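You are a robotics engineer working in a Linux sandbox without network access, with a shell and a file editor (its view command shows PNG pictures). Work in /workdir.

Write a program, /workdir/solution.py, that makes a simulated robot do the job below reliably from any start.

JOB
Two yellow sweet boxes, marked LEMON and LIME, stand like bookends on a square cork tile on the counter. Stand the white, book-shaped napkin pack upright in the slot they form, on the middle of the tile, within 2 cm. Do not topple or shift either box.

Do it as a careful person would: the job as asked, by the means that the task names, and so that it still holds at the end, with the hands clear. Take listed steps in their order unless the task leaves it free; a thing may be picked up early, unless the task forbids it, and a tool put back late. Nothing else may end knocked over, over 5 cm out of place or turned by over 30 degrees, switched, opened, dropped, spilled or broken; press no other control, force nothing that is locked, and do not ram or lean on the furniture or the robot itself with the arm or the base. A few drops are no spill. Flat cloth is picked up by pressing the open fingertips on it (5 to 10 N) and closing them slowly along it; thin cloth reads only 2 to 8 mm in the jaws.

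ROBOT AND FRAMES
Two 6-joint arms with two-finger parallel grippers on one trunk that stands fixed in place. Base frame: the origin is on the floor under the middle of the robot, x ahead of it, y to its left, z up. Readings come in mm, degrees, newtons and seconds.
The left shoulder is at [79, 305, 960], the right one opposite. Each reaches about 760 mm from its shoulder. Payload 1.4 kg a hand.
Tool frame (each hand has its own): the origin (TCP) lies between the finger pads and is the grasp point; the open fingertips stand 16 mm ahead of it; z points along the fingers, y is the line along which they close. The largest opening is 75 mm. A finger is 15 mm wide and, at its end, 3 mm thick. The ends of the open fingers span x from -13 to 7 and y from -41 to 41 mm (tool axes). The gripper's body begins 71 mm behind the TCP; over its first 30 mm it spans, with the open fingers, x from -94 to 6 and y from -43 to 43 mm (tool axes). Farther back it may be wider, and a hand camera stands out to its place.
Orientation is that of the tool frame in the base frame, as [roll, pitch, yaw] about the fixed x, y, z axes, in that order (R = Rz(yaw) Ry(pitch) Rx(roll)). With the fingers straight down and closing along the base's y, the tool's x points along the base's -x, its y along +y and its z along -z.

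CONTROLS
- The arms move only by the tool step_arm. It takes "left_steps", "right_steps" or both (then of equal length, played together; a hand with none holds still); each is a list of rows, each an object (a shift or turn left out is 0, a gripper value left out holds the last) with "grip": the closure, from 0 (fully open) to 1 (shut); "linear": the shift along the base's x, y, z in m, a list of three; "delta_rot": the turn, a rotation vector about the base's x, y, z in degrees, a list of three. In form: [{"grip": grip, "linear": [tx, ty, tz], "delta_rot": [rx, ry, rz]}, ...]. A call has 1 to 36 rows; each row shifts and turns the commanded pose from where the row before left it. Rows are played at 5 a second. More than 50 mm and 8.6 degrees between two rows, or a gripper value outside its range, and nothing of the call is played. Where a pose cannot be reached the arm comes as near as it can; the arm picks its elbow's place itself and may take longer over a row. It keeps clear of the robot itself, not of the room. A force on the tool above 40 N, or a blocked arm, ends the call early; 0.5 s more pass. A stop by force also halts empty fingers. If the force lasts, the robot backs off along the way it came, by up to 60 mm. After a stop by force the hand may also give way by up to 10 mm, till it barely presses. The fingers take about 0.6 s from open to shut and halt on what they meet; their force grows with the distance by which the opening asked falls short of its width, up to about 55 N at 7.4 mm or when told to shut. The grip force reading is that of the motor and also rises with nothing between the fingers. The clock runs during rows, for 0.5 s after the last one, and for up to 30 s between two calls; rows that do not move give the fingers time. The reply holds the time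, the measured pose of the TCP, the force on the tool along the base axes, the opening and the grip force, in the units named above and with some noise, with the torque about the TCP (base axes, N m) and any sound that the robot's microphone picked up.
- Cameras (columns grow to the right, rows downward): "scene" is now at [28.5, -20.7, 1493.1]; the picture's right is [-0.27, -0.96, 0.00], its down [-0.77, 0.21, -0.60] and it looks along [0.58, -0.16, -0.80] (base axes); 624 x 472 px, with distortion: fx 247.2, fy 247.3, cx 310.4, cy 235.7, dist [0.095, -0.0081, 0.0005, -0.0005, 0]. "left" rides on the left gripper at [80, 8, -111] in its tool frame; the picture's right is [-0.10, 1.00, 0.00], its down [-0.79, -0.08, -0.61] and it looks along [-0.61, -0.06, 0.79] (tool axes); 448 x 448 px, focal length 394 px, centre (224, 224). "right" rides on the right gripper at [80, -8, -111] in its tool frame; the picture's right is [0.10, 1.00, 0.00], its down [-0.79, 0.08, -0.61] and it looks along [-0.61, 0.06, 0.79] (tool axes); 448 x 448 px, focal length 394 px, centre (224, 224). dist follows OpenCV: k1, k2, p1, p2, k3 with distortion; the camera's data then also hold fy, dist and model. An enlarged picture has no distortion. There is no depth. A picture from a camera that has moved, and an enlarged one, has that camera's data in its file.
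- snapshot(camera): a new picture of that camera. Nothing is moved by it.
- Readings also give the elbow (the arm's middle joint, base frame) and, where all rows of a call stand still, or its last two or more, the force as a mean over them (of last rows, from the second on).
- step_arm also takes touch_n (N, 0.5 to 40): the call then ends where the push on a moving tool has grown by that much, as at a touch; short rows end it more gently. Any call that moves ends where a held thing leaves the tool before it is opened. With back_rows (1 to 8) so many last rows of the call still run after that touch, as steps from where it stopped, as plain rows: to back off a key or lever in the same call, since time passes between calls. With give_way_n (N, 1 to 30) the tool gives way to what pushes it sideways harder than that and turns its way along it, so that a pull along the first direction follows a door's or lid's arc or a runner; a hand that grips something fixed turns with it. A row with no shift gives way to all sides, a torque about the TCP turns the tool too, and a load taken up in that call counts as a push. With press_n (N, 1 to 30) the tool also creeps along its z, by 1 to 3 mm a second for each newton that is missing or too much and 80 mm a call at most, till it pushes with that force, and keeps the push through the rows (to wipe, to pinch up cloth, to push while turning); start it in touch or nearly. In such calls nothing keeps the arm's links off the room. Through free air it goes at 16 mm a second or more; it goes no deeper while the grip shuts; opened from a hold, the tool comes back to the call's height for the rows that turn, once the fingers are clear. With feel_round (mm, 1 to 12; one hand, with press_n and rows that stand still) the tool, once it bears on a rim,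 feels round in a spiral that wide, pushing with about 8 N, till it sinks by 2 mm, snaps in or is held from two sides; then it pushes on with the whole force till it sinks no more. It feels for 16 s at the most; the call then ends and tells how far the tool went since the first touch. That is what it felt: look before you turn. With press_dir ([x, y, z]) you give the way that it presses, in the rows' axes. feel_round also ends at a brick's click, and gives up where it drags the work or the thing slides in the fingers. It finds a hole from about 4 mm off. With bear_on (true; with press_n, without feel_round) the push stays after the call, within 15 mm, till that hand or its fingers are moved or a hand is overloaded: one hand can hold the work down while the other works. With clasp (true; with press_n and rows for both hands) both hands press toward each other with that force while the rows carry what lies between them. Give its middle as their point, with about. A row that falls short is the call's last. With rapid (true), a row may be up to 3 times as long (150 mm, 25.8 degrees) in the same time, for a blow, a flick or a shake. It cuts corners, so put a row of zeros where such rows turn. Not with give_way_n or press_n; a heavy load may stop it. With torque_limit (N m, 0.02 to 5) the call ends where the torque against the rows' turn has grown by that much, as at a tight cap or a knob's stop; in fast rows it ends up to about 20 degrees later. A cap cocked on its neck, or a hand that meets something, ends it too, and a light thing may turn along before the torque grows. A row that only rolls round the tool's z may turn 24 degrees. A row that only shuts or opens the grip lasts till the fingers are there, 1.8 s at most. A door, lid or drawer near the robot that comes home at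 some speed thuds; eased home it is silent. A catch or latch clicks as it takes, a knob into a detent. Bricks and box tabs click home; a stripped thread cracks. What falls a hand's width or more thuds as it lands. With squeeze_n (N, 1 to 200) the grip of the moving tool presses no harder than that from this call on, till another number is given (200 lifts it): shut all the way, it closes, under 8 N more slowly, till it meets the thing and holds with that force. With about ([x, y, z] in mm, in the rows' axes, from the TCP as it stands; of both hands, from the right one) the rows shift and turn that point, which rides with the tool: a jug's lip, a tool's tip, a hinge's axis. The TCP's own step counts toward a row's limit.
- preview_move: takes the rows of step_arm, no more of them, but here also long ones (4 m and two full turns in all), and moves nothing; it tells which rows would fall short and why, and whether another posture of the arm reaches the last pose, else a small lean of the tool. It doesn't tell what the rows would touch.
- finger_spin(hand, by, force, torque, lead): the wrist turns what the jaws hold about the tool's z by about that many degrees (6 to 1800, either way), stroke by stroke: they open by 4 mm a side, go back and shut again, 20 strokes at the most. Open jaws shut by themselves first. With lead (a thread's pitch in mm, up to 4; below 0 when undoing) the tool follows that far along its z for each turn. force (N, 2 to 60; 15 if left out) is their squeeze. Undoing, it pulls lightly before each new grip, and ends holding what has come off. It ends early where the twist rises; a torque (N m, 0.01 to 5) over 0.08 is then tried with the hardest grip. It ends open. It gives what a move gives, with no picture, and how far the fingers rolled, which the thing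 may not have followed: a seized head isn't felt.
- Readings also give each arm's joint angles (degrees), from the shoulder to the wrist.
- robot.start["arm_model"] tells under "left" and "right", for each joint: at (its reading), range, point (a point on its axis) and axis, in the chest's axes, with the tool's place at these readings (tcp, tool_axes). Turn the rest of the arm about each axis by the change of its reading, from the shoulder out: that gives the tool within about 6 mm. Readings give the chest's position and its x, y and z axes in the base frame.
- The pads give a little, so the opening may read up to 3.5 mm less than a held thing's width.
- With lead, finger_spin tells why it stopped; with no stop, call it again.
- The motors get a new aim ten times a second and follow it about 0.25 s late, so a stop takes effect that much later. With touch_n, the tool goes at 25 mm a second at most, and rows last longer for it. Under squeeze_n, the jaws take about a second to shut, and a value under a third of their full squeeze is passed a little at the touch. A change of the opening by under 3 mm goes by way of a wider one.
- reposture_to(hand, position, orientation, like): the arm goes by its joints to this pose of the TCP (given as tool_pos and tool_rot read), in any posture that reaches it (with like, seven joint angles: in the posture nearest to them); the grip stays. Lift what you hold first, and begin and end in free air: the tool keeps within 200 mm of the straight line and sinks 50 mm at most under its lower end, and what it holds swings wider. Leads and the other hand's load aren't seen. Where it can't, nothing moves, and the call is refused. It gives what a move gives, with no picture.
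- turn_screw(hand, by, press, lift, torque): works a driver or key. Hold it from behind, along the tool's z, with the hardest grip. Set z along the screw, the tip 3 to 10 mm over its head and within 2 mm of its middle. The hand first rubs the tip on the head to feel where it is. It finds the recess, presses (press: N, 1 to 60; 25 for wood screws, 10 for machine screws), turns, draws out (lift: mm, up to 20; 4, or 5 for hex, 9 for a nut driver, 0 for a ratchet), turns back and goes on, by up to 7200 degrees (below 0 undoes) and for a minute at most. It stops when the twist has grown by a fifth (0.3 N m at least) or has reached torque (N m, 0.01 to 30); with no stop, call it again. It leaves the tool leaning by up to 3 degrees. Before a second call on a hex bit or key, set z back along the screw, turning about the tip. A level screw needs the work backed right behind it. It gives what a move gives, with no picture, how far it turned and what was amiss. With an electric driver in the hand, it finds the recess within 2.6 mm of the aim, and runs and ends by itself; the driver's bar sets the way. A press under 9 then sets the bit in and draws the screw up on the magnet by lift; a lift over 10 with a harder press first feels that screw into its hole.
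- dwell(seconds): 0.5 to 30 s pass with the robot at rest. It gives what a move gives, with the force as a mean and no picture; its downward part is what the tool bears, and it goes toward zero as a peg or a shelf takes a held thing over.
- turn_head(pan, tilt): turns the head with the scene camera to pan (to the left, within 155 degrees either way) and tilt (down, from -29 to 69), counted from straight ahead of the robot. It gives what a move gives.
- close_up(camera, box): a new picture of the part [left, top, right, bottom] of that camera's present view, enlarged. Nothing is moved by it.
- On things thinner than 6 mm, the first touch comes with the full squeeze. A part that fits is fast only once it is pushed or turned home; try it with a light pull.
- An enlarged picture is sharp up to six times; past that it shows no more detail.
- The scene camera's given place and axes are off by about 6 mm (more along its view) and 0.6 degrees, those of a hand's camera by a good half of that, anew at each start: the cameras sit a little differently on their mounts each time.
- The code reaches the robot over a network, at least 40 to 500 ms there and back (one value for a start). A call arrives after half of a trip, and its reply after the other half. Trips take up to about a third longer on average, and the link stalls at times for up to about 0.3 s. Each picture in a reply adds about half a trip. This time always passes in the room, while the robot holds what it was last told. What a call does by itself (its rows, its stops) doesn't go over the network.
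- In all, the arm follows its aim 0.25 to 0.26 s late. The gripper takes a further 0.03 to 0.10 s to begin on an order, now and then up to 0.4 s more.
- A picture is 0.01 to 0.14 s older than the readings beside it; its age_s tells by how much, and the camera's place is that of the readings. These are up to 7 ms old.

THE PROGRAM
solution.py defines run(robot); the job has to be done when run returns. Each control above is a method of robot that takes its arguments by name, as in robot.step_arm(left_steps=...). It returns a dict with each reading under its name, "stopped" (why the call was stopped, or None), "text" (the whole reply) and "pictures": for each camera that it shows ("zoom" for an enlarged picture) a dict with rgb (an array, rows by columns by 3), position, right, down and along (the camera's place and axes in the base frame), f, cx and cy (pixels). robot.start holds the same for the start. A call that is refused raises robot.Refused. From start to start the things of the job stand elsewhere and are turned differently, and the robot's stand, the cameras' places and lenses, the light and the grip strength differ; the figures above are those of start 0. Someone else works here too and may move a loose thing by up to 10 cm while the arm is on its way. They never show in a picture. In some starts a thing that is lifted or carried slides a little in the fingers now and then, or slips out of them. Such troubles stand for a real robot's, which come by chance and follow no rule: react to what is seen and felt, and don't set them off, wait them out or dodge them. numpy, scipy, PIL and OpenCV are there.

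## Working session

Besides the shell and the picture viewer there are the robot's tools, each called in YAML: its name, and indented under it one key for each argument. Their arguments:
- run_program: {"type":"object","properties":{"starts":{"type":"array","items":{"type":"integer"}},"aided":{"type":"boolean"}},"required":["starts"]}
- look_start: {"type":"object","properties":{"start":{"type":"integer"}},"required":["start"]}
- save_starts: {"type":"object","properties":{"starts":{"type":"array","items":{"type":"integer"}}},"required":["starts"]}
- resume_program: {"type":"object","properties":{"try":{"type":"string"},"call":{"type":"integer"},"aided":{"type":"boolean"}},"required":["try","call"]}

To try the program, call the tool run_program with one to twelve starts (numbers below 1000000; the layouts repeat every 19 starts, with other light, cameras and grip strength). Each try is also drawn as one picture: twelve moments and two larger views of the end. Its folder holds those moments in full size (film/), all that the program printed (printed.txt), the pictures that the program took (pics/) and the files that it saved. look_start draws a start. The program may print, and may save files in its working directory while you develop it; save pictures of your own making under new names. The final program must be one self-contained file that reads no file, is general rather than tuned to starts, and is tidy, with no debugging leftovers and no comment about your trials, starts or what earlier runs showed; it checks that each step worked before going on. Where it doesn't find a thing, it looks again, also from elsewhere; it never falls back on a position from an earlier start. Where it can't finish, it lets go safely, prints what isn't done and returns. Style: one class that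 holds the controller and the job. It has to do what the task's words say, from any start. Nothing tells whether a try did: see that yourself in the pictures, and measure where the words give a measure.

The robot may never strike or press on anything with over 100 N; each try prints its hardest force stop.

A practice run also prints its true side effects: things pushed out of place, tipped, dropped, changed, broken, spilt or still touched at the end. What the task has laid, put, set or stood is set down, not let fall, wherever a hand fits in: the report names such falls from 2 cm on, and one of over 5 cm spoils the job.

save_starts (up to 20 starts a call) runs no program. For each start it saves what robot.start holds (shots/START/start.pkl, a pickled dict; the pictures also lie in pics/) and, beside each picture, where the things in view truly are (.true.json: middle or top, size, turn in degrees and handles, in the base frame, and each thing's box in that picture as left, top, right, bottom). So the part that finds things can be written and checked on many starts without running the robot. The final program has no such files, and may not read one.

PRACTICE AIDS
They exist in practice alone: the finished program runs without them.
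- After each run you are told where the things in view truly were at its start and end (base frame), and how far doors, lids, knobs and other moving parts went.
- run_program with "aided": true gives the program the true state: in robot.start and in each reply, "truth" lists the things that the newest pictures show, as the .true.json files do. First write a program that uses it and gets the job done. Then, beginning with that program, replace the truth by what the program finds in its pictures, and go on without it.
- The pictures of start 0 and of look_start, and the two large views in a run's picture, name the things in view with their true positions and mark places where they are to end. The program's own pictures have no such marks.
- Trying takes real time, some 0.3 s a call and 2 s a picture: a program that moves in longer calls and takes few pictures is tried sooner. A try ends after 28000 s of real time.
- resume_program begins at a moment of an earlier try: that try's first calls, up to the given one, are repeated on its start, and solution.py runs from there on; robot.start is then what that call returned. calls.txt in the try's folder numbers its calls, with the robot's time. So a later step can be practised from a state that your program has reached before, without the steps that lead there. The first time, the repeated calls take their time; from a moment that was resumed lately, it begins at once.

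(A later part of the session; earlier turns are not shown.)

View /workdir/runs/016_start4012/film.png

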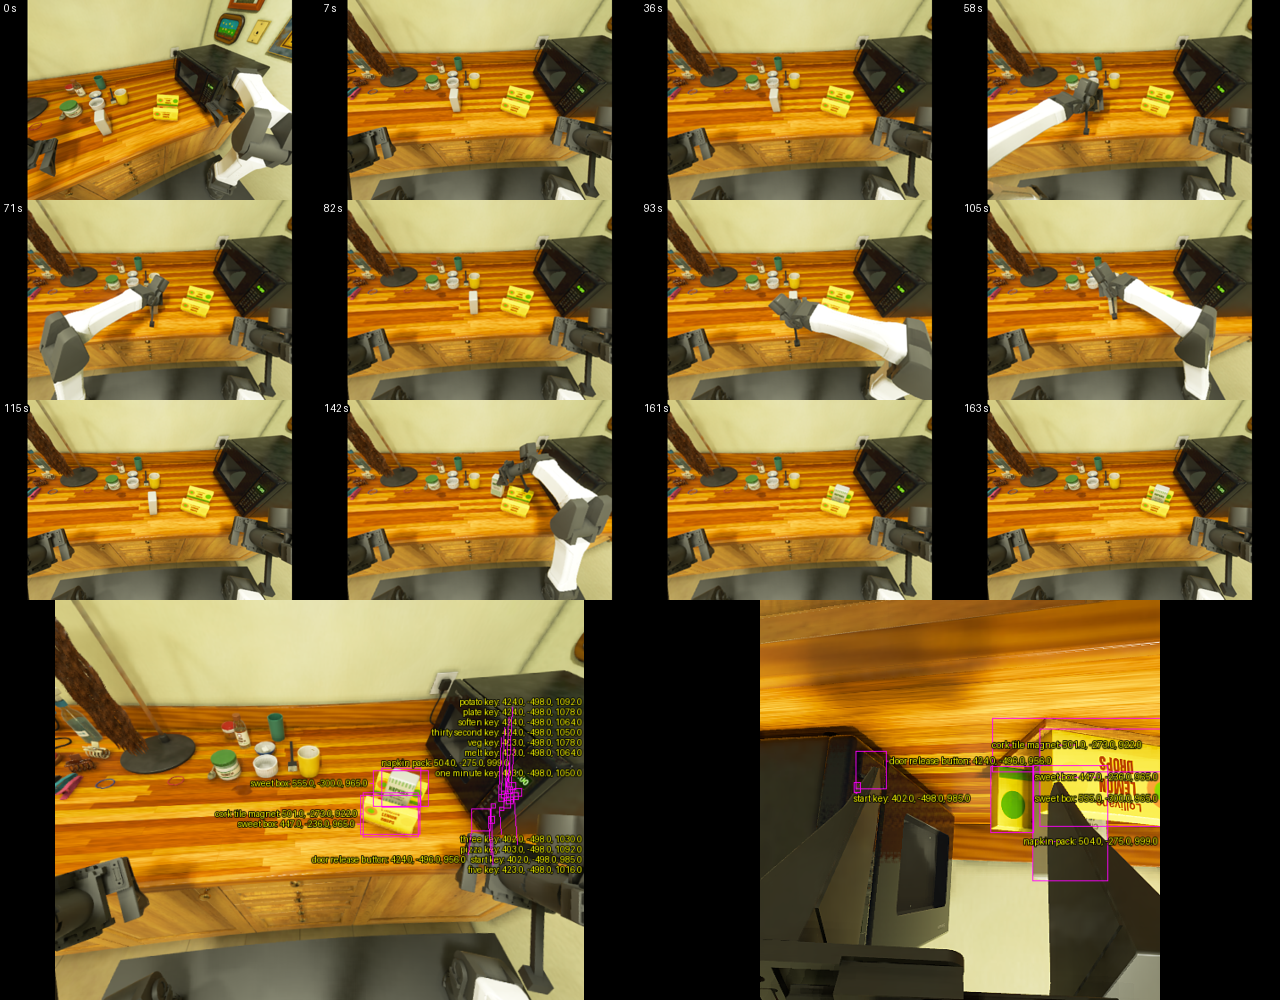

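run_program:
  starts: [4019,4020,4021,4022,4023,4024,4025,4026,4027]

```text
start 4019: the program ran to its end; ended at 134 s after 87 calls; force stops 0; side effects: none; picture: runs/017_start4019/film.png
truly, at the start (base frame, mm): napkin pack middle [490.0, 294.0, 983.0], turned -180.0 degrees; cork tile magnet middle [616.0, -27.0, 922.0], turned -30.0 degrees; sweet box middle [564.0, 13.0, 965.0], turned -120.0 degrees; sweet box middle [668.0, -57.0, 965.0], turned -120.0 degrees; one minute key middle [503.0, -398.0, 1050.0], slid to -0.0 (shut 0.0, open 2.0); stop key middle [544.0, -398.0, 985.0], slid to -0.0 (shut 0.0, open 2.0); melt key middle [503.0, -398.0, 1064.0], slid to -0.0 (shut 0.0, open 2.0); thirty second key middle [524.0, -398.0, 1050.0], slid to -0.0 (shut 0.0, open 2.0); veg key middle [503.0, -398.0, 1078.0], slid to -0.0 (shut 0.0, open 2.0); soften key middle [524.0, -398.0, 1064.0], slid to -0.0 (shut 0.0, open 2.0); pizza key middle [503.0, -398.0, 1092.0], slid to -0.0 (shut 0.0, open 2.0); ten second key middle [545.0, -398.0, 1050.0], slid to -0.0 (shut 0.0, open 2.0); plate key middle [524.0, -398.0, 1078.0], slid to -0.0 (shut 0.0, open 2.0); reheat key middle [545.0, -398.0, 1064.0], slid to -0.0 (shut 0.0, open 2.0); potato key middle [524.0, -398.0, 1092.0], slid to -0.0 (shut 0.0, open 2.0); drink key middle [545.0, -398.0, 1078.0], slid to -0.0 (shut 0.0, open 2.0)
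truly, at the end (base frame, mm): napkin pack middle [621.0, -31.0, 999.0], turned -122.0 degrees; cork tile magnet middle [616.0, -27.0, 922.0], turned -30.0 degrees; sweet box middle [564.0, 13.0, 965.0], turned -120.0 degrees; sweet box middle [668.0, -57.0, 965.0], turned -120.0 degrees; three key middle [502.0, -398.0, 1030.0], slid to -0.0 (shut 0.0, open 2.0); one minute key middle [503.0, -398.0, 1050.0], slid to -0.0 (shut 0.0, open 2.0); six key middle [502.0, -398.0, 1016.0], slid to -0.0 (shut 0.0, open 2.0); melt key middle [503.0, -398.0, 1064.0], slid to -0.0 (shut 0.0, open 2.0); nine key middle [502.0, -398.0, 1000.0], slid to -0.0 (shut 0.0, open 2.0); veg key middle [503.0, -398.0, 1078.0], slid to -0.0 (shut 0.0, open 2.0); start key middle [502.0, -398.0, 985.0], slid to -0.0 (shut 0.0, open 2.0); pizza key middle [503.0, -398.0, 1092.0], slid to -0.0 (shut 0.0, open 2.0); thirty second key middle [524.0, -398.0, 1050.0], slid to -0.0 (shut 0.0, open 2.0); five key middle [523.0, -398.0, 1016.0], slid to -0.0 (shut 0.0, open 2.0); soften key middle [524.0, -398.0, 1064.0], slid to -0.0 (shut 0.0, open 2.0); plate key middle [524.0, -398.0, 1078.0], slid to -0.0 (shut 0.0, open 2.0)
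truly, parts that move: one minute key slides from 0 (shut) to 2 (open) mm: -0 at the start, -0 to -0 on the way, -0 at the end; stop key slides from 0 (shut) to 2 (open) mm: -0 at the start, -0 to -0 on the way, -0 at the end; melt key slides from 0 (shut) to 2 (open) mm: -0 at the start, -0 to -0 on the way, -0 at the end; thirty second key slides from 0 (shut) to 2 (open) mm: -0 at the start, -0 to -0 on the way, -0 at the end; veg key slides from 0 (shut) to 2 (open) mm: -0 at the start, -0 to -0 on the way, -0 at the end; soften key slides from 0 (shut) to 2 (open) mm: -0 at the start, -0 to -0 on the way, -0 at the end; pizza key slides from 0 (shut) to 2 (open) mm: -0 at the start, -0 to -0 on the way, -0 at the end; ten second key slides from 0 (shut) to 2 (open) mm: -0 at the start, -0 to -0 on the way, -0 at the end
Done: the pack stands 6 mm from the middle of the tile.

start 4020: the program ran to its end; ended at 74 s after 57 calls; force stops 0; side effects: none; picture: runs/017_start4020/film.png
truly, at the start (base frame, mm): napkin pack middle [442.0, 6.0, 983.0], turned -180.0 degrees; cork tile magnet middle [458.0, -237.0, 922.0], turned -109.0 degrees; sweet box middle [487.0, -178.0, 965.0], turned 161.0 degrees; sweet box middle [438.0, -294.0, 965.0], turned 161.0 degrees; melt key middle [453.0, -448.0, 1064.0], slid to -0.0 (shut 0.0, open 2.0); thirty second key middle [474.0, -448.0, 1050.0], slid to -0.0 (shut 0.0, open 2.0); veg key middle [453.0, -448.0, 1078.0], slid to -0.0 (shut 0.0, open 2.0); soften key middle [474.0, -448.0, 1064.0], slid to -0.0 (shut 0.0, open 2.0); pizza key middle [453.0, -448.0, 1092.0], slid to -0.0 (shut 0.0, open 2.0); plate key middle [474.0, -448.0, 1078.0], slid to -0.0 (shut 0.0, open 2.0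); potato key middle [474.0, -448.0, 1092.0], slid to -0.0 (shut 0.0, open 2.0); popcorn key middle [495.0, -448.0, 1092.0], slid to -0.0 (shut 0.0, open 2.0); top kitchen chest drawer middle [594.0, 104.0, 784.0], slid to 0.0 (shut 0.0, open 455.0); corner cupboard door middle [404.0, -497.0, 512.0], turned to 0.0 degrees (shut 0.0, open 108.0); second kitchen chest drawer middle [594.0, 104.0, 640.0], slid to 0.0 (shut 0.0, open 455.0); microwave middle [659.0, -619.0, 1049.0], turned -180.0 degrees
truly, at the end (base frame, mm): napkin pack middle [457.0, -239.0, 999.0], turned 160.0 degrees; cork tile magnet middle [458.0, -237.0, 922.0], turned -109.0 degrees; sweet box middle [487.0, -178.0, 965.0], turned 161.0 degrees; sweet box middle [439.0, -294.0, 965.0], turned 161.0 degrees; one minute key middle [453.0, -448.0, 1050.0], slid to -0.0 (shut 0.0, open 2.0); three key middle [452.0, -448.0, 1030.0], slid to -0.0 (shut 0.0, open 2.0); melt key middle [453.0, -448.0, 1064.0], slid to -0.0 (shut 0.0, open 2.0); six key middle [452.0, -448.0, 1016.0], slid to -0.0 (shut 0.0, open 2.0); veg key middle [453.0, -448.0, 1078.0], slid to -0.0 (shut 0.0, open 2.0); nine key middle [452.0, -448.0, 1000.0], slid to -0.0 (shut 0.0, open 2.0); pizza key middle [453.0, -448.0, 1092.0], slid to -0.0 (shut 0.0, open 2.0); start key middle [452.0, -448.0, 985.0], slid to -0.0 (shut 0.0, open 2.0); thirty second key middle [474.0, -448.0, 1050.0], slid to -0.0 (shut 0.0, open 2.0); two key middle [474.0, -448.0, 1030.0], slid to -0.0 (shut 0.0, open 2.0); soften key middle [474.0, -448.0, 1064.0], slid to -0.0 (shut 0.0, open 2.0); five key middle [473.0, -448.0, 1016.0], slid to -0.0 (shut 0.0, open 2.0)
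truly, parts that move: melt key slides from 0 (shut) to 2 (open) mm: -0 at the start, -0 to -0 on the way, -0 at the end; thirty second key slides from 0 (shut) to 2 (open) mm: -0 at the start, -0 to -0 on the way, -0 at the end; veg key slides from 0 (shut) to 2 (open) mm: -0 at the start, -0 to -0 on the way, -0 at the end; soften key slides from 0 (shut) to 2 (open) mm: -0 at the start, -0 to -0 on the way, -0 at the end; pizza key slides from 0 (shut) to 2 (open) mm: -0 at the start, -0 to -0 on the way, -0 at the end; plate key slides from 0 (shut) to 2 (open) mm: -0 at the start, -0 to -0 on the way, -0 at the end; potato key slides from 0 (shut) to 2 (open) mm: -0 at the start, -0 to -0 on the way, -0 at the end; popcorn key slides from 0 (shut) to 2 (open) mm: -0 at the start, -0 to -0 on the way, -0 at the end
Done: the pack stands 3 mm from the middle of the tile.

start 4021: the program ran to its end; ended at 75 s after 55 calls; force stops 0; side effects: none; picture: runs/017_start4021/film.png
truly, at the start (base frame, mm): napkin pack middle [542.0, 82.0, 983.0], turned -180.0 degrees; cork tile magnet middle [671.0, -182.0, 922.0], turned 164.0 degrees; sweet box middle [731.0, -208.0, 965.0], turned 74.0 degrees; sweet box middle [613.0, -165.0, 965.0], turned 74.0 degrees; melt key middle [453.0, -398.0, 1064.0], slid to -0.0 (shut 0.0, open 2.0); veg key middle [453.0, -398.0, 1078.0], slid to -0.0 (shut 0.0, open 2.0); pizza key middle [453.0, -398.0, 1092.0], slid to -0.0 (shut 0.0, open 2.0); door release button middle [474.0, -396.0, 956.0], slid to -0.0 (shut 0.0, open 5.0); microwave middle [659.0, -569.0, 1049.0], turned -180.0 degrees; top kitchen chest drawer middle [594.0, 154.0, 784.0], slid to 0.0 (shut 0.0, open 455.0)
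truly, at the end (base frame, mm): napkin pack middle [675.0, -181.0, 999.0], turned 164.0 degrees; cork tile magnet middle [671.0, -182.0, 922.0], turned 164.0 degrees; sweet box middle [731.0, -208.0, 965.0], turned 74.0 degrees; sweet box middle [613.0, -165.0, 965.0], turned 74.0 degrees; one minute key middle [453.0, -398.0, 1050.0], slid to -0.0 (shut 0.0, open 2.0); three key middle [452.0, -398.0, 1030.0], slid to -0.0 (shut 0.0, open 2.0); melt key middle [453.0, -398.0, 1064.0], slid to -0.0 (shut 0.0, open 2.0); six key middle [452.0, -398.0, 1016.0], slid to -0.0 (shut 0.0, open 2.0); veg key middle [453.0, -398.0, 1078.0], slid to -0.0 (shut 0.0, open 2.0); nine key middle [452.0, -398.0, 1000.0], slid to -0.0 (shut 0.0, open 2.0); pizza key middle [453.0, -398.0, 1092.0], slid to -0.0 (shut 0.0, open 2.0); start key middle [452.0, -398.0, 985.0], slid to -0.0 (shut 0.0, open 2.0); thirty second key middle [474.0, -398.0, 1050.0], slid to -0.0 (shut 0.0, open 2.0); two key middle [474.0, -398.0, 1030.0], slid to -0.0 (shut 0.0, open 2.0); soften key middle [474.0, -398.0, 1064.0], slid to -0.0 (shut 0.0, open 2.0); five key middle [473.0, -398.0, 1016.0], slid to -0.0 (shut 0.0, open 2.0)
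truly, parts that move: melt key slides from 0 (shut) to 2 (open) mm: -0 at the start, -0 to -0 on the way, -0 at the end; veg key slides from 0 (shut) to 2 (open) mm: -0 at the start, -0 to -0 on the way, -0 at the end; pizza key slides from 0 (shut) to 2 (open) mm: -0 at the start, -0 to -0 on the way, -0 at the end; door release button slides from 0 (shut) to 5 (open) mm: -0 at the start, -0 to -0 on the way, -0 at the end; top kitchen chest drawer slides from 0 (shut) to 455 (open) mm: 0 at the start, 0 to 0 on the way, 0 at the end; one minute key slides from 0 (shut) to 2 (open) mm: -0 at the start, -0 to -0 on the way, -0 at the end; start key slides from 0 (shut) to 2 (open) mm: -0 at the start, -0 to -0 on the way, -0 at the end; thirty second key slides from 0 (shut) to 2 (open) mm: -0 at the start, -0 to -0 on the way, -0 at the end
Done: the pack stands 6 mm from the middle of the tile.

start 4022: the program ran to its end; ended at 77 s after 48 calls; force stops 0; side effects: none; picture: runs/017_start4022/film.png
truly, at the start (base frame, mm): napkin pack middle [558.0, -9.0, 983.0], turned -180.0 degrees; cork tile magnet middle [557.0, -213.0, 922.0], turned -115.0 degrees; sweet box middle [593.0, -158.0, 965.0], turned 155.0 degrees; sweet box middle [531.0, -267.0, 965.0], turned 155.0 degrees; door release button middle [524.0, -446.0, 956.0], slid to -0.0 (shut 0.0, open 5.0); one minute key middle [503.0, -448.0, 1050.0], slid to -0.0 (shut 0.0, open 2.0); melt key middle [503.0, -448.0, 1064.0], slid to -0.0 (shut 0.0, open 2.0); thirty second key middle [524.0, -448.0, 1050.0], slid to -0.0 (shut 0.0, open 2.0); veg key middle [503.0, -448.0, 1078.0], slid to -0.0 (shut 0.0, open 2.0); soften key middle [524.0, -448.0, 1064.0],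 slid to -0.0 (shut 0.0, open 2.0); pizza key middle [503.0, -448.0, 1092.0], slid to -0.0 (shut 0.0, open 2.0); ten second key middle [545.0, -448.0, 1050.0], slid to -0.0 (shut 0.0, open 2.0); plate key middle [524.0, -448.0, 1078.0], slid to -0.0 (shut 0.0, open 2.0); potato key middle [524.0, -448.0, 1092.0], slid to -0.0 (shut 0.0, open 2.0); drink key middle [545.0, -448.0, 1078.0], slid to -0.0 (shut 0.0, open 2.0); popcorn key middle [545.0, -448.0, 1092.0], slid to -0.0 (shut 0.0, open 2.0)
truly, at the end (base frame, mm): napkin pack middle [557.0, -213.0, 999.0], turned 155.0 degrees; cork tile magnet middle [557.0, -213.0, 922.0], turned -115.0 degrees; sweet box middle [593.0, -158.0, 965.0], turned 155.0 degrees; sweet box middle [532.0, -267.0, 965.0], turned 155.0 degrees; three key middle [502.0, -448.0, 1030.0], slid to -0.0 (shut 0.0, open 2.0); one minute key middle [503.0, -448.0, 1050.0], slid to -0.0 (shut 0.0, open 2.0); six key middle [502.0, -448.0, 1016.0], slid to -0.0 (shut 0.0, open 2.0); melt key middle [503.0, -448.0, 1064.0], slid to -0.0 (shut 0.0, open 2.0); nine key middle [502.0, -448.0, 1000.0], slid to -0.0 (shut 0.0, open 2.0); veg key middle [503.0, -448.0, 1078.0], slid to -0.0 (shut 0.0, open 2.0); pizza key middle [503.0, -448.0, 1092.0], slid to -0.0 (shut 0.0, open 2.0); start key middle [502.0, -448.0, 985.0], slid to -0.0 (shut 0.0, open 2.0); two key middle [524.0, -448.0, 1030.0], slid to -0.0 (shut 0.0, open 2.0); thirty second key middle [524.0, -448.0, 1050.0], slid to -0.0 (shut 0.0, open 2.0); five key middle [523.0, -448.0, 1016.0], slid to -0.0 (shut 0.0, open 2.0); soften key middle [524.0, -448.0, 1064.0], slid to -0.0 (shut 0.0, open 2.0)
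truly, parts that move: door release button slides from 0 (shut) to 5 (open) mm: -0 at the start, -0 to -0 on the way, -0 at the end; one minute key slides from 0 (shut) to 2 (open) mm: -0 at the start, -0 to -0 on the way, -0 at the end; melt key slides from 0 (shut) to 2 (open) mm: -0 at the start, -0 to -0 on the way, -0 at the end; thirty second key slides from 0 (shut) to 2 (open) mm: -0 at the start, -0 to -0 on the way, -0 at the end; veg key slides from 0 (shut) to 2 (open) mm: -0 at the start, -0 to -0 on the way, -0 at the end; soften key slides from 0 (shut) to 2 (open) mm: -0 at the start, -0 to -0 on the way, -0 at the end; pizza key slides from 0 (shut) to 2 (open) mm: -0 at the start, -0 to -0 on the way, -0 at the end; ten second key slides from 0 (shut) to 2 (open) mm: -0 at the start, -0 to -0 on the way, -0 at the end
Done: the pack stands 4 mm from the middle of the tile.

start 4023: the program ran to its end; ended at 120 s after 79 calls; force stops 0; side effects: none; picture: runs/017_start4023/film.png
truly, at the start (base frame, mm): napkin pack middle [460.0, 288.0, 983.0], turned -180.0 degrees; cork tile magnet middle [403.0, -108.0, 922.0], turned 110.0 degrees; sweet box middle [417.0, -172.0, 965.0], turned 20.0 degrees; sweet box middle [383.0, -52.0, 965.0], turned 20.0 degrees; nine key middle [402.0, -498.0, 1000.0], slid to -0.0 (shut 0.0, open 2.0); start key middle [402.0, -498.0, 985.0], slid to -0.0 (shut 0.0, open 2.0); five key middle [423.0, -498.0, 1016.0], slid to -0.0 (shut 0.0, open 2.0); eight key middle [423.0, -498.0, 1000.0], slid to -0.0 (shut 0.0, open 2.0); zero key middle [423.0, -498.0, 985.0], slid to -0.0 (shut 0.0, open 2.0); door release button middle [424.0, -496.0, 956.0], slid to -0.0 (shut 0.0, open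 5.0); one key middle [445.0, -498.0, 1030.0], slid to -0.0 (shut 0.0, open 2.0); four key middle [445.0, -498.0, 1016.0], slid to -0.0 (shut 0.0, open 2.0); seven key middle [444.0, -498.0, 1000.0], slid to -0.0 (shut 0.0, open 2.0); stop key middle [444.0, -498.0, 985.0], slid to -0.0 (shut 0.0, open 2.0); microwave middle [609.0, -669.0, 1049.0], turned -180.0 degrees; coconut oil lid middle [720.0, 300.0, 991.0], turned -90.0 degrees
truly, at the end (base frame, mm): napkin pack middle [404.0, -106.0, 999.0], turned -160.0 degrees; cork tile magnet middle [403.0, -108.0, 922.0], turned 110.0 degrees; sweet box middle [417.0, -172.0, 965.0], turned 20.0 degrees; sweet box middle [383.0, -51.0, 965.0], turned 20.0 degrees; one minute key middle [403.0, -498.0, 1050.0], slid to -0.0 (shut 0.0, open 2.0); three key middle [402.0, -498.0, 1030.0], slid to -0.0 (shut 0.0, open 2.0); melt key middle [403.0, -498.0, 1064.0], slid to -0.0 (shut 0.0, open 2.0); six key middle [402.0, -498.0, 1016.0], slid to -0.0 (shut 0.0, open 2.0); veg key middle [403.0, -498.0, 1078.0], slid to -0.0 (shut 0.0, open 2.0); pizza key middle [403.0, -498.0, 1092.0], slid to -0.0 (shut 0.0, open 2.0); nine key middle [402.0, -498.0, 1000.0], slid to -0.0 (shut 0.0, open 2.0); start key middle [402.0, -498.0, 985.0], slid to -0.0 (shut 0.0, open 2.0); thirty second key middle [424.0, -498.0, 1050.0], slid to -0.0 (shut 0.0, open 2.0); two key middle [424.0, -498.0, 1030.0], slid to -0.0 (shut 0.0, open 2.0); soften key middle [424.0, -498.0, 1064.0], slid to -0.0 (shut 0.0, open 2.0); five key middle [423.0, -498.0, 1016.0], slid to -0.0 (shut 0.0, open 2.0)
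truly, parts that move: nine key slides from 0 (shut) to 2 (open) mm: -0 at the start, -0 to -0 on the way, -0 at the end; start key slides from 0 (shut) to 2 (open) mm: -0 at the start, -0 to -0 on the way, -0 at the end; five key slides from 0 (shut) to 2 (open) mm: -0 at the start, -0 to -0 on the way, -0 at the end; eight key slides from 0 (shut) to 2 (open) mm: -0 at the start, -0 to -0 on the way, -0 at the end; zero key slides from 0 (shut) to 2 (open) mm: -0 at the start, -0 to -0 on the way, -0 at the end; door release button slides from 0 (shut) to 5 (open) mm: -0 at the start, -0 to -0 on the way, -0 at the end; one key slides from 0 (shut) to 2 (open) mm: -0 at the start, -0 to -0 on the way, -0 at the end; four key slides from 0 (shut) to 2 (open) mm: -0 at the start, -0 to -0 on the way, -0 at the end
Done: the pack stands 3 mm from the middle of the tile.

start 4024: the program ran to its end; ended at 74 s after 49 calls; force stops 0; side effects: none; picture: runs/017_start4024/film.png
truly, at the start (base frame, mm): napkin pack middle [495.0, 8.0, 983.0], turned -180.0 degrees; cork tile magnet middle [668.0, -344.0, 922.0], turned -8.0 degrees; sweet box middle [605.0, -327.0, 965.0], turned -98.0 degrees; sweet box middle [727.0, -352.0, 965.0], turned -98.0 degrees; top kitchen chest drawer middle [594.0, 104.0, 784.0], slid to 0.0 (shut 0.0, open 455.0); corner cupboard door middle [404.0, -497.0, 512.0], turned to 0.0 degrees (shut 0.0, open 108.0); second kitchen chest drawer middle [594.0, 104.0, 640.0], slid to 0.0 (shut 0.0, open 455.0); microwave middle [659.0, -619.0, 1049.0], turned -180.0 degrees; microwave door middle [700.0, -461.0, 1055.0], turned to -0.0 degrees (shut 0.0, open 100.0)
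truly, at the end (base frame, mm): napkin pack middle [666.0, -344.0, 999.0], turned 172.0 degrees; cork tile magnet middle [668.0, -344.0, 922.0], turned -8.0 degrees; sweet box middle [605.0, -327.0, 965.0], turned -98.0 degrees; sweet box middle [727.0, -352.0, 965.0], turned -98.0 degrees; one minute key middle [453.0, -448.0, 1050.0], slid to -0.0 (shut 0.0, open 2.0); three key middle [452.0, -448.0, 1030.0], slid to -0.0 (shut 0.0, open 2.0); melt key middle [453.0, -448.0, 1064.0], slid to -0.0 (shut 0.0, open 2.0); six key middle [452.0, -448.0, 1016.0], slid to -0.0 (shut 0.0, open 2.0); veg key middle [453.0, -448.0, 1078.0], slid to -0.0 (shut 0.0, open 2.0); nine key middle [452.0, -448.0, 1000.0], slid to -0.0 (shut 0.0, open 2.0); pizza key middle [453.0, -448.0, 1092.0], slid to -0.0 (shut 0.0, open 2.0); start key middle [452.0, -448.0, 985.0], slid to -0.0 (shut 0.0, open 2.0); thirty second key middle [474.0, -448.0, 1050.0], slid to -0.0 (shut 0.0, open 2.0); two key middle [474.0, -448.0, 1030.0], slid to -0.0 (shut 0.0, open 2.0); soften key middle [474.0, -448.0, 1064.0], slid to -0.0 (shut 0.0, open 2.0); five key middle [473.0, -448.0, 1016.0], slid to -0.0 (shut 0.0, open 2.0)
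truly, parts that move: top kitchen chest drawer slides from 0 (shut) to 455 (open) mm: 0 at the start, 0 to 0 on the way, 0 at the end; corner cupboard door turns from 0 (shut) to 108 (open) degrees: 0 at the start, 0 to 0 on the way, 0 at the end; second kitchen chest drawer slides from 0 (shut) to 455 (open) mm: 0 at the start, 0 to 0 on the way, 0 at the end; microwave door turns from 0 (shut) to 100 (open) degrees: -0 at the start, -0 to -0 on the way, -0 at the end; one minute key slides from 0 (shut) to 2 (open) mm: -0 at the start, -0 to -0 on the way, -0 at the end; veg key slides from 0 (shut) to 2 (open) mm: -0 at the start, -0 to -0 on the way, -0 at the end; start key slides from 0 (shut) to 2 (open) mm: -0 at the start, -0 to -0 on the way, -0 at the end; pizza key slides from 0 (shut) to 2 (open) mm: -0 at the start, -0 to -0 on the way, -0 at the end
Done: the pack stands 1 mm from the middle of the tile.

start 4025: the program ran to its end; ended at 66 s after 46 calls; force stops 0; side effects: none; picture: runs/017_start4025/film.png
truly, at the start (base frame, mm): napkin pack middle [497.0, 245.0, 983.0], turned -180.0 degrees; cork tile magnet middle [553.0, -106.0, 922.0], turned 38.0 degrees; sweet box middle [496.0, -139.0, 965.0], turned -52.0 degrees; sweet box middle [600.0, -69.0, 965.0], turned -52.0 degrees; door release button middle [524.0, -446.0, 956.0], slid to -0.0 (shut 0.0, open 5.0); six key middle [502.0, -448.0, 1016.0], slid to -0.0 (shut 0.0, open 2.0); three key middle [502.0, -448.0, 1030.0], slid to -0.0 (shut 0.0, open 2.0); five key middle [523.0, -448.0, 1016.0], slid to -0.0 (shut 0.0, open 2.0); one minute key middle [503.0, -448.0, 1050.0], slid to -0.0 (shut 0.0, open 2.0); stop key middle [544.0, -448.0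, 985.0], slid to -0.0 (shut 0.0, open 2.0); melt key middle [503.0, -448.0, 1064.0], slid to -0.0 (shut 0.0, open 2.0); thirty second key middle [524.0, -448.0, 1050.0], slid to -0.0 (shut 0.0, open 2.0); veg key middle [503.0, -448.0, 1078.0], slid to -0.0 (shut 0.0, open 2.0); soften key middle [524.0, -448.0, 1064.0], slid to -0.0 (shut 0.0, open 2.0); pizza key middle [503.0, -448.0, 1092.0], slid to -0.0 (shut 0.0, open 2.0); ten second key middle [545.0, -448.0, 1050.0], slid to -0.0 (shut 0.0, open 2.0)
truly, at the end (base frame, mm): napkin pack middle [559.0, -106.0, 999.0], turned 128.0 degrees; cork tile magnet middle [553.0, -106.0, 922.0], turned 38.0 degrees; sweet box middle [496.0, -139.0, 965.0], turned -52.0 degrees; sweet box middle [600.0, -69.0, 965.0], turned -52.0 degrees; one minute key middle [503.0, -448.0, 1050.0], slid to -0.0 (shut 0.0, open 2.0); three key middle [502.0, -448.0, 1030.0], slid to -0.0 (shut 0.0, open 2.0); melt key middle [503.0, -448.0, 1064.0], slid to -0.0 (shut 0.0, open 2.0); six key middle [502.0, -448.0, 1016.0], slid to -0.0 (shut 0.0, open 2.0); veg key middle [503.0, -448.0, 1078.0], slid to -0.0 (shut 0.0, open 2.0); nine key middle [502.0, -448.0, 1000.0], slid to -0.0 (shut 0.0, open 2.0); pizza key middle [503.0, -448.0, 1092.0], slid to -0.0 (shut 0.0, open 2.0); start key middle [502.0, -448.0, 985.0], slid to -0.0 (shut 0.0, open 2.0); thirty second key middle [524.0, -448.0, 1050.0], slid to -0.0 (shut 0.0, open 2.0); two key middle [524.0, -448.0, 1030.0], slid to -0.0 (shut 0.0, open 2.0); soften key middle [524.0, -448.0, 1064.0], slid to -0.0 (shut 0.0, open 2.0); five key middle [523.0, -448.0, 1016.0], slid to -0.0 (shut 0.0, open 2.0)
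truly, parts that move: door release button slides from 0 (shut) to 5 (open) mm: -0 at the start, -0 to -0 on the way, -0 at the end; six key slides from 0 (shut) to 2 (open) mm: -0 at the start, -0 to -0 on the way, -0 at the end; three key slides from 0 (shut) to 2 (open) mm: -0 at the start, -0 to -0 on the way, -0 at the end; five key slides from 0 (shut) to 2 (open) mm: -0 at the start, -0 to -0 on the way, -0 at the end; one minute key slides from 0 (shut) to 2 (open) mm: -0 at the start, -0 to -0 on the way, -0 at the end; stop key slides from 0 (shut) to 2 (open) mm: -0 at the start, -0 to -0 on the way, -0 at the end; melt key slides from 0 (shut) to 2 (open) mm: -0 at the start, -0 to -0 on the way, -0 at the end; thirty second key slides from 0 (shut) to 2 (open) mm: -0 at the start, -0 to -0 on the way, -0 at the end
Done: the pack stands 8 mm from the middle of the tile.

start 4026: the program ran to its end; ended at 117 s after 88 calls; force stops 0; side effects: none; picture: runs/017_start4026/film.png
truly, at the start (base frame, mm): napkin pack middle [607.0, 203.0, 983.0], turned -180.0 degrees; cork tile magnet middle [626.0, -149.0, 922.0], turned -83.0 degrees; sweet box middle [626.0, -83.0, 965.0], turned -173.0 degrees; sweet box middle [634.0, -209.0, 965.0], turned -173.0 degrees; door release button middle [574.0, -346.0, 956.0], slid to -0.0 (shut 0.0, open 5.0); top kitchen chest drawer middle [694.0, 204.0, 784.0], slid to 0.0 (shut 0.0, open 455.0); corner cupboard door middle [504.0, -397.0, 512.0], turned to 0.0 degrees (shut 0.0, open 108.0)
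truly, at the end (base frame, mm): napkin pack middle [625.0, -148.0, 999.0], turned -173.0 degrees; cork tile magnet middle [626.0, -149.0, 922.0], turned -83.0 degrees; sweet box middle [626.0, -83.0, 965.0], turned -173.0 degrees; sweet box middle [634.0, -209.0, 965.0], turned -173.0 degrees; one minute key middle [553.0, -348.0, 1050.0], slid to -0.0 (shut 0.0, open 2.0); three key middle [552.0, -348.0, 1030.0], slid to -0.0 (shut 0.0, open 2.0); melt key middle [553.0, -348.0, 1064.0], slid to -0.0 (shut 0.0, open 2.0); six key middle [552.0, -348.0, 1016.0], slid to -0.0 (shut 0.0, open 2.0); veg key middle [553.0, -348.0, 1078.0], slid to -0.0 (shut 0.0, open 2.0); nine key middle [552.0, -348.0, 1000.0], slid to -0.0 (shut 0.0, open 2.0); pizza key middle [553.0, -348.0, 1092.0], slid to -0.0 (shut 0.0, open 2.0); start key middle [552.0, -348.0, 985.0], slid to -0.0 (shut 0.0, open 2.0); thirty second key middle [574.0, -348.0, 1050.0], slid to -0.0 (shut 0.0, open 2.0); two key middle [574.0, -348.0, 1030.0], slid to -0.0 (shut 0.0, open 2.0); soften key middle [574.0, -348.0, 1064.0], slid to -0.0 (shut 0.0, open 2.0); five key middle [573.0, -348.0, 1016.0], slid to -0.0 (shut 0.0, open 2.0)
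truly, parts that move: door release button slides from 0 (shut) to 5 (open) mm: -0 at the start, -0 to -0 on the way, -0 at the end; top kitchen chest drawer slides from 0 (shut) to 455 (open) mm: 0 at the start, 0 to 0 on the way, 0 at the end; corner cupboard door turns from 0 (shut) to 108 (open) degrees: 0 at the start, 0 to 0 on the way, 0 at the end; one minute key slides from 0 (shut) to 2 (open) mm: -0 at the start, -0 to -0 on the way, -0 at the end; melt key slides from 0 (shut) to 2 (open) mm: -0 at the start, -0 to -0 on the way, -0 at the end; three key slides from 0 (shut) to 2 (open) mm: -0 at the start, -0 to -0 on the way, -0 at the end; veg key slides from 0 (shut) to 2 (open) mm: -0 at the start, -0 to -0 on the way, -0 at the end; six key slides from 0 (shut) to 2 (open) mm: -0 at the start, -0 to -0 on the way, -0 at the end
Done: the pack stands 1 mm from the middle of the tile.

start 4027: the program ran to its end; ended at 77 s after 48 calls; force stops 0; side effects: none; picture: runs/017_start4027/film.png
truly, at the start (base frame, mm): napkin pack middle [443.0, 123.0, 983.0], turned -180.0 degrees; cork tile magnet middle [438.0, -226.0, 922.0], turned -135.0 degrees; sweet box middle [490.0, -186.0, 965.0], turned 135.0 degrees; sweet box middle [395.0, -268.0, 965.0], turned 135.0 degrees; one minute key middle [453.0, -498.0, 1050.0], slid to -0.0 (shut 0.0, open 2.0); melt key middle [453.0, -498.0, 1064.0], slid to -0.0 (shut 0.0, open 2.0); thirty second key middle [474.0, -498.0, 1050.0], slid to -0.0 (shut 0.0, open 2.0); veg key middle [453.0, -498.0, 1078.0], slid to -0.0 (shut 0.0, open 2.0); soften key middle [474.0, -498.0, 1064.0], slid to -0.0 (shut 0.0, open 2.0); ten second key middle [495.0, -498.0, 1050.0],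 slid to -0.0 (shut 0.0, open 2.0); pizza key middle [453.0, -498.0, 1092.0], slid to -0.0 (shut 0.0, open 2.0); plate key middle [474.0, -498.0, 1078.0], slid to -0.0 (shut 0.0, open 2.0); reheat key middle [495.0, -498.0, 1064.0], slid to -0.0 (shut 0.0, open 2.0); potato key middle [474.0, -498.0, 1092.0], slid to -0.0 (shut 0.0, open 2.0); drink key middle [495.0, -498.0, 1078.0], slid to -0.0 (shut 0.0, open 2.0); popcorn key middle [495.0, -498.0, 1092.0], slid to -0.0 (shut 0.0, open 2.0)
truly, at the end (base frame, mm): napkin pack middle [437.0, -230.0, 999.0], turned 135.0 degrees; cork tile magnet middle [438.0, -226.0, 922.0], turned -135.0 degrees; sweet box middle [491.0, -187.0, 965.0], turned 135.0 degrees; sweet box middle [395.0, -268.0, 965.0], turned 135.0 degrees; one minute key middle [453.0, -498.0, 1050.0], slid to -0.0 (shut 0.0, open 2.0); three key middle [452.0, -498.0, 1030.0], slid to -0.0 (shut 0.0, open 2.0); melt key middle [453.0, -498.0, 1064.0], slid to -0.0 (shut 0.0, open 2.0); six key middle [452.0, -498.0, 1016.0], slid to -0.0 (shut 0.0, open 2.0); veg key middle [453.0, -498.0, 1078.0], slid to -0.0 (shut 0.0, open 2.0); nine key middle [452.0, -498.0, 1000.0], slid to -0.0 (shut 0.0, open 2.0); pizza key middle [453.0, -498.0, 1092.0], slid to -0.0 (shut 0.0, open 2.0); start key middle [452.0, -498.0, 985.0], slid to -0.0 (shut 0.0, open 2.0); thirty second key middle [474.0, -498.0, 1050.0], slid to -0.0 (shut 0.0, open 2.0); two key middle [474.0, -498.0, 1030.0], slid to -0.0 (shut 0.0, open 2.0); soften key middle [474.0, -498.0, 1064.0], slid to -0.0 (shut 0.0, open 2.0); five key middle [473.0, -498.0, 1016.0], slid to -0.0 (shut 0.0, open 2.0)
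truly, parts that move: one minute key slides from 0 (shut) to 2 (open) mm: -0 at the start, -0 to -0 on the way, -0 at the end; melt key slides from 0 (shut) to 2 (open) mm: -0 at the start, -0 to -0 on the way, -0 at the end; thirty second key slides from 0 (shut) to 2 (open) mm: -0 at the start, -0 to -0 on the way, -0 at the end; veg key slides from 0 (shut) to 2 (open) mm: -0 at the start, -0 to -0 on the way, -0 at the end; soften key slides from 0 (shut) to 2 (open) mm: -0 at the start, -0 to -0 on the way, -0 at the end; ten second key slides from 0 (shut) to 2 (open) mm: -0 at the start, -0 to -0 on the way, -0 at the end; pizza key slides from 0 (shut) to 2 (open) mm: -0 at the start, -0 to -0 on the way, -0 at the end; plate key slides from 0 (shut) to 2 (open) mm: -0 at the start, -0 to -0 on the way, -0 at the end
Done: the pack stands 5 mm from the middle of the tile.
```

```bash
cd /workdir; cmp solution.py runs/016_start4009/solution.py && cmp solution.py runs/017_start4027/solution.py && echo identical; grep -c '^class ' solution.py; grep -nE '^(import|from) |print\(' solution.py; grep -niE 'open\(|pickle|truth|debug|trial|layout' solution.py
```

```text
identical
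1
10:from collections import namedtuple
11:from itertools import product
13:import cv2
14:import numpy as np
15:from scipy.linalg import block_diag
16:from scipy.ndimage import distance_transform_edt
17:from scipy.spatial.transform import Rotation
1090:                    print(f"Done: the pack stands {self.off_target():.0f} mm from the middle of the tile.")
1097:                print(f"Looking again: {reason}.")
1098:        print(f"Not done: the pack is not seen standing on the middle of the tile; {reason}.")
```

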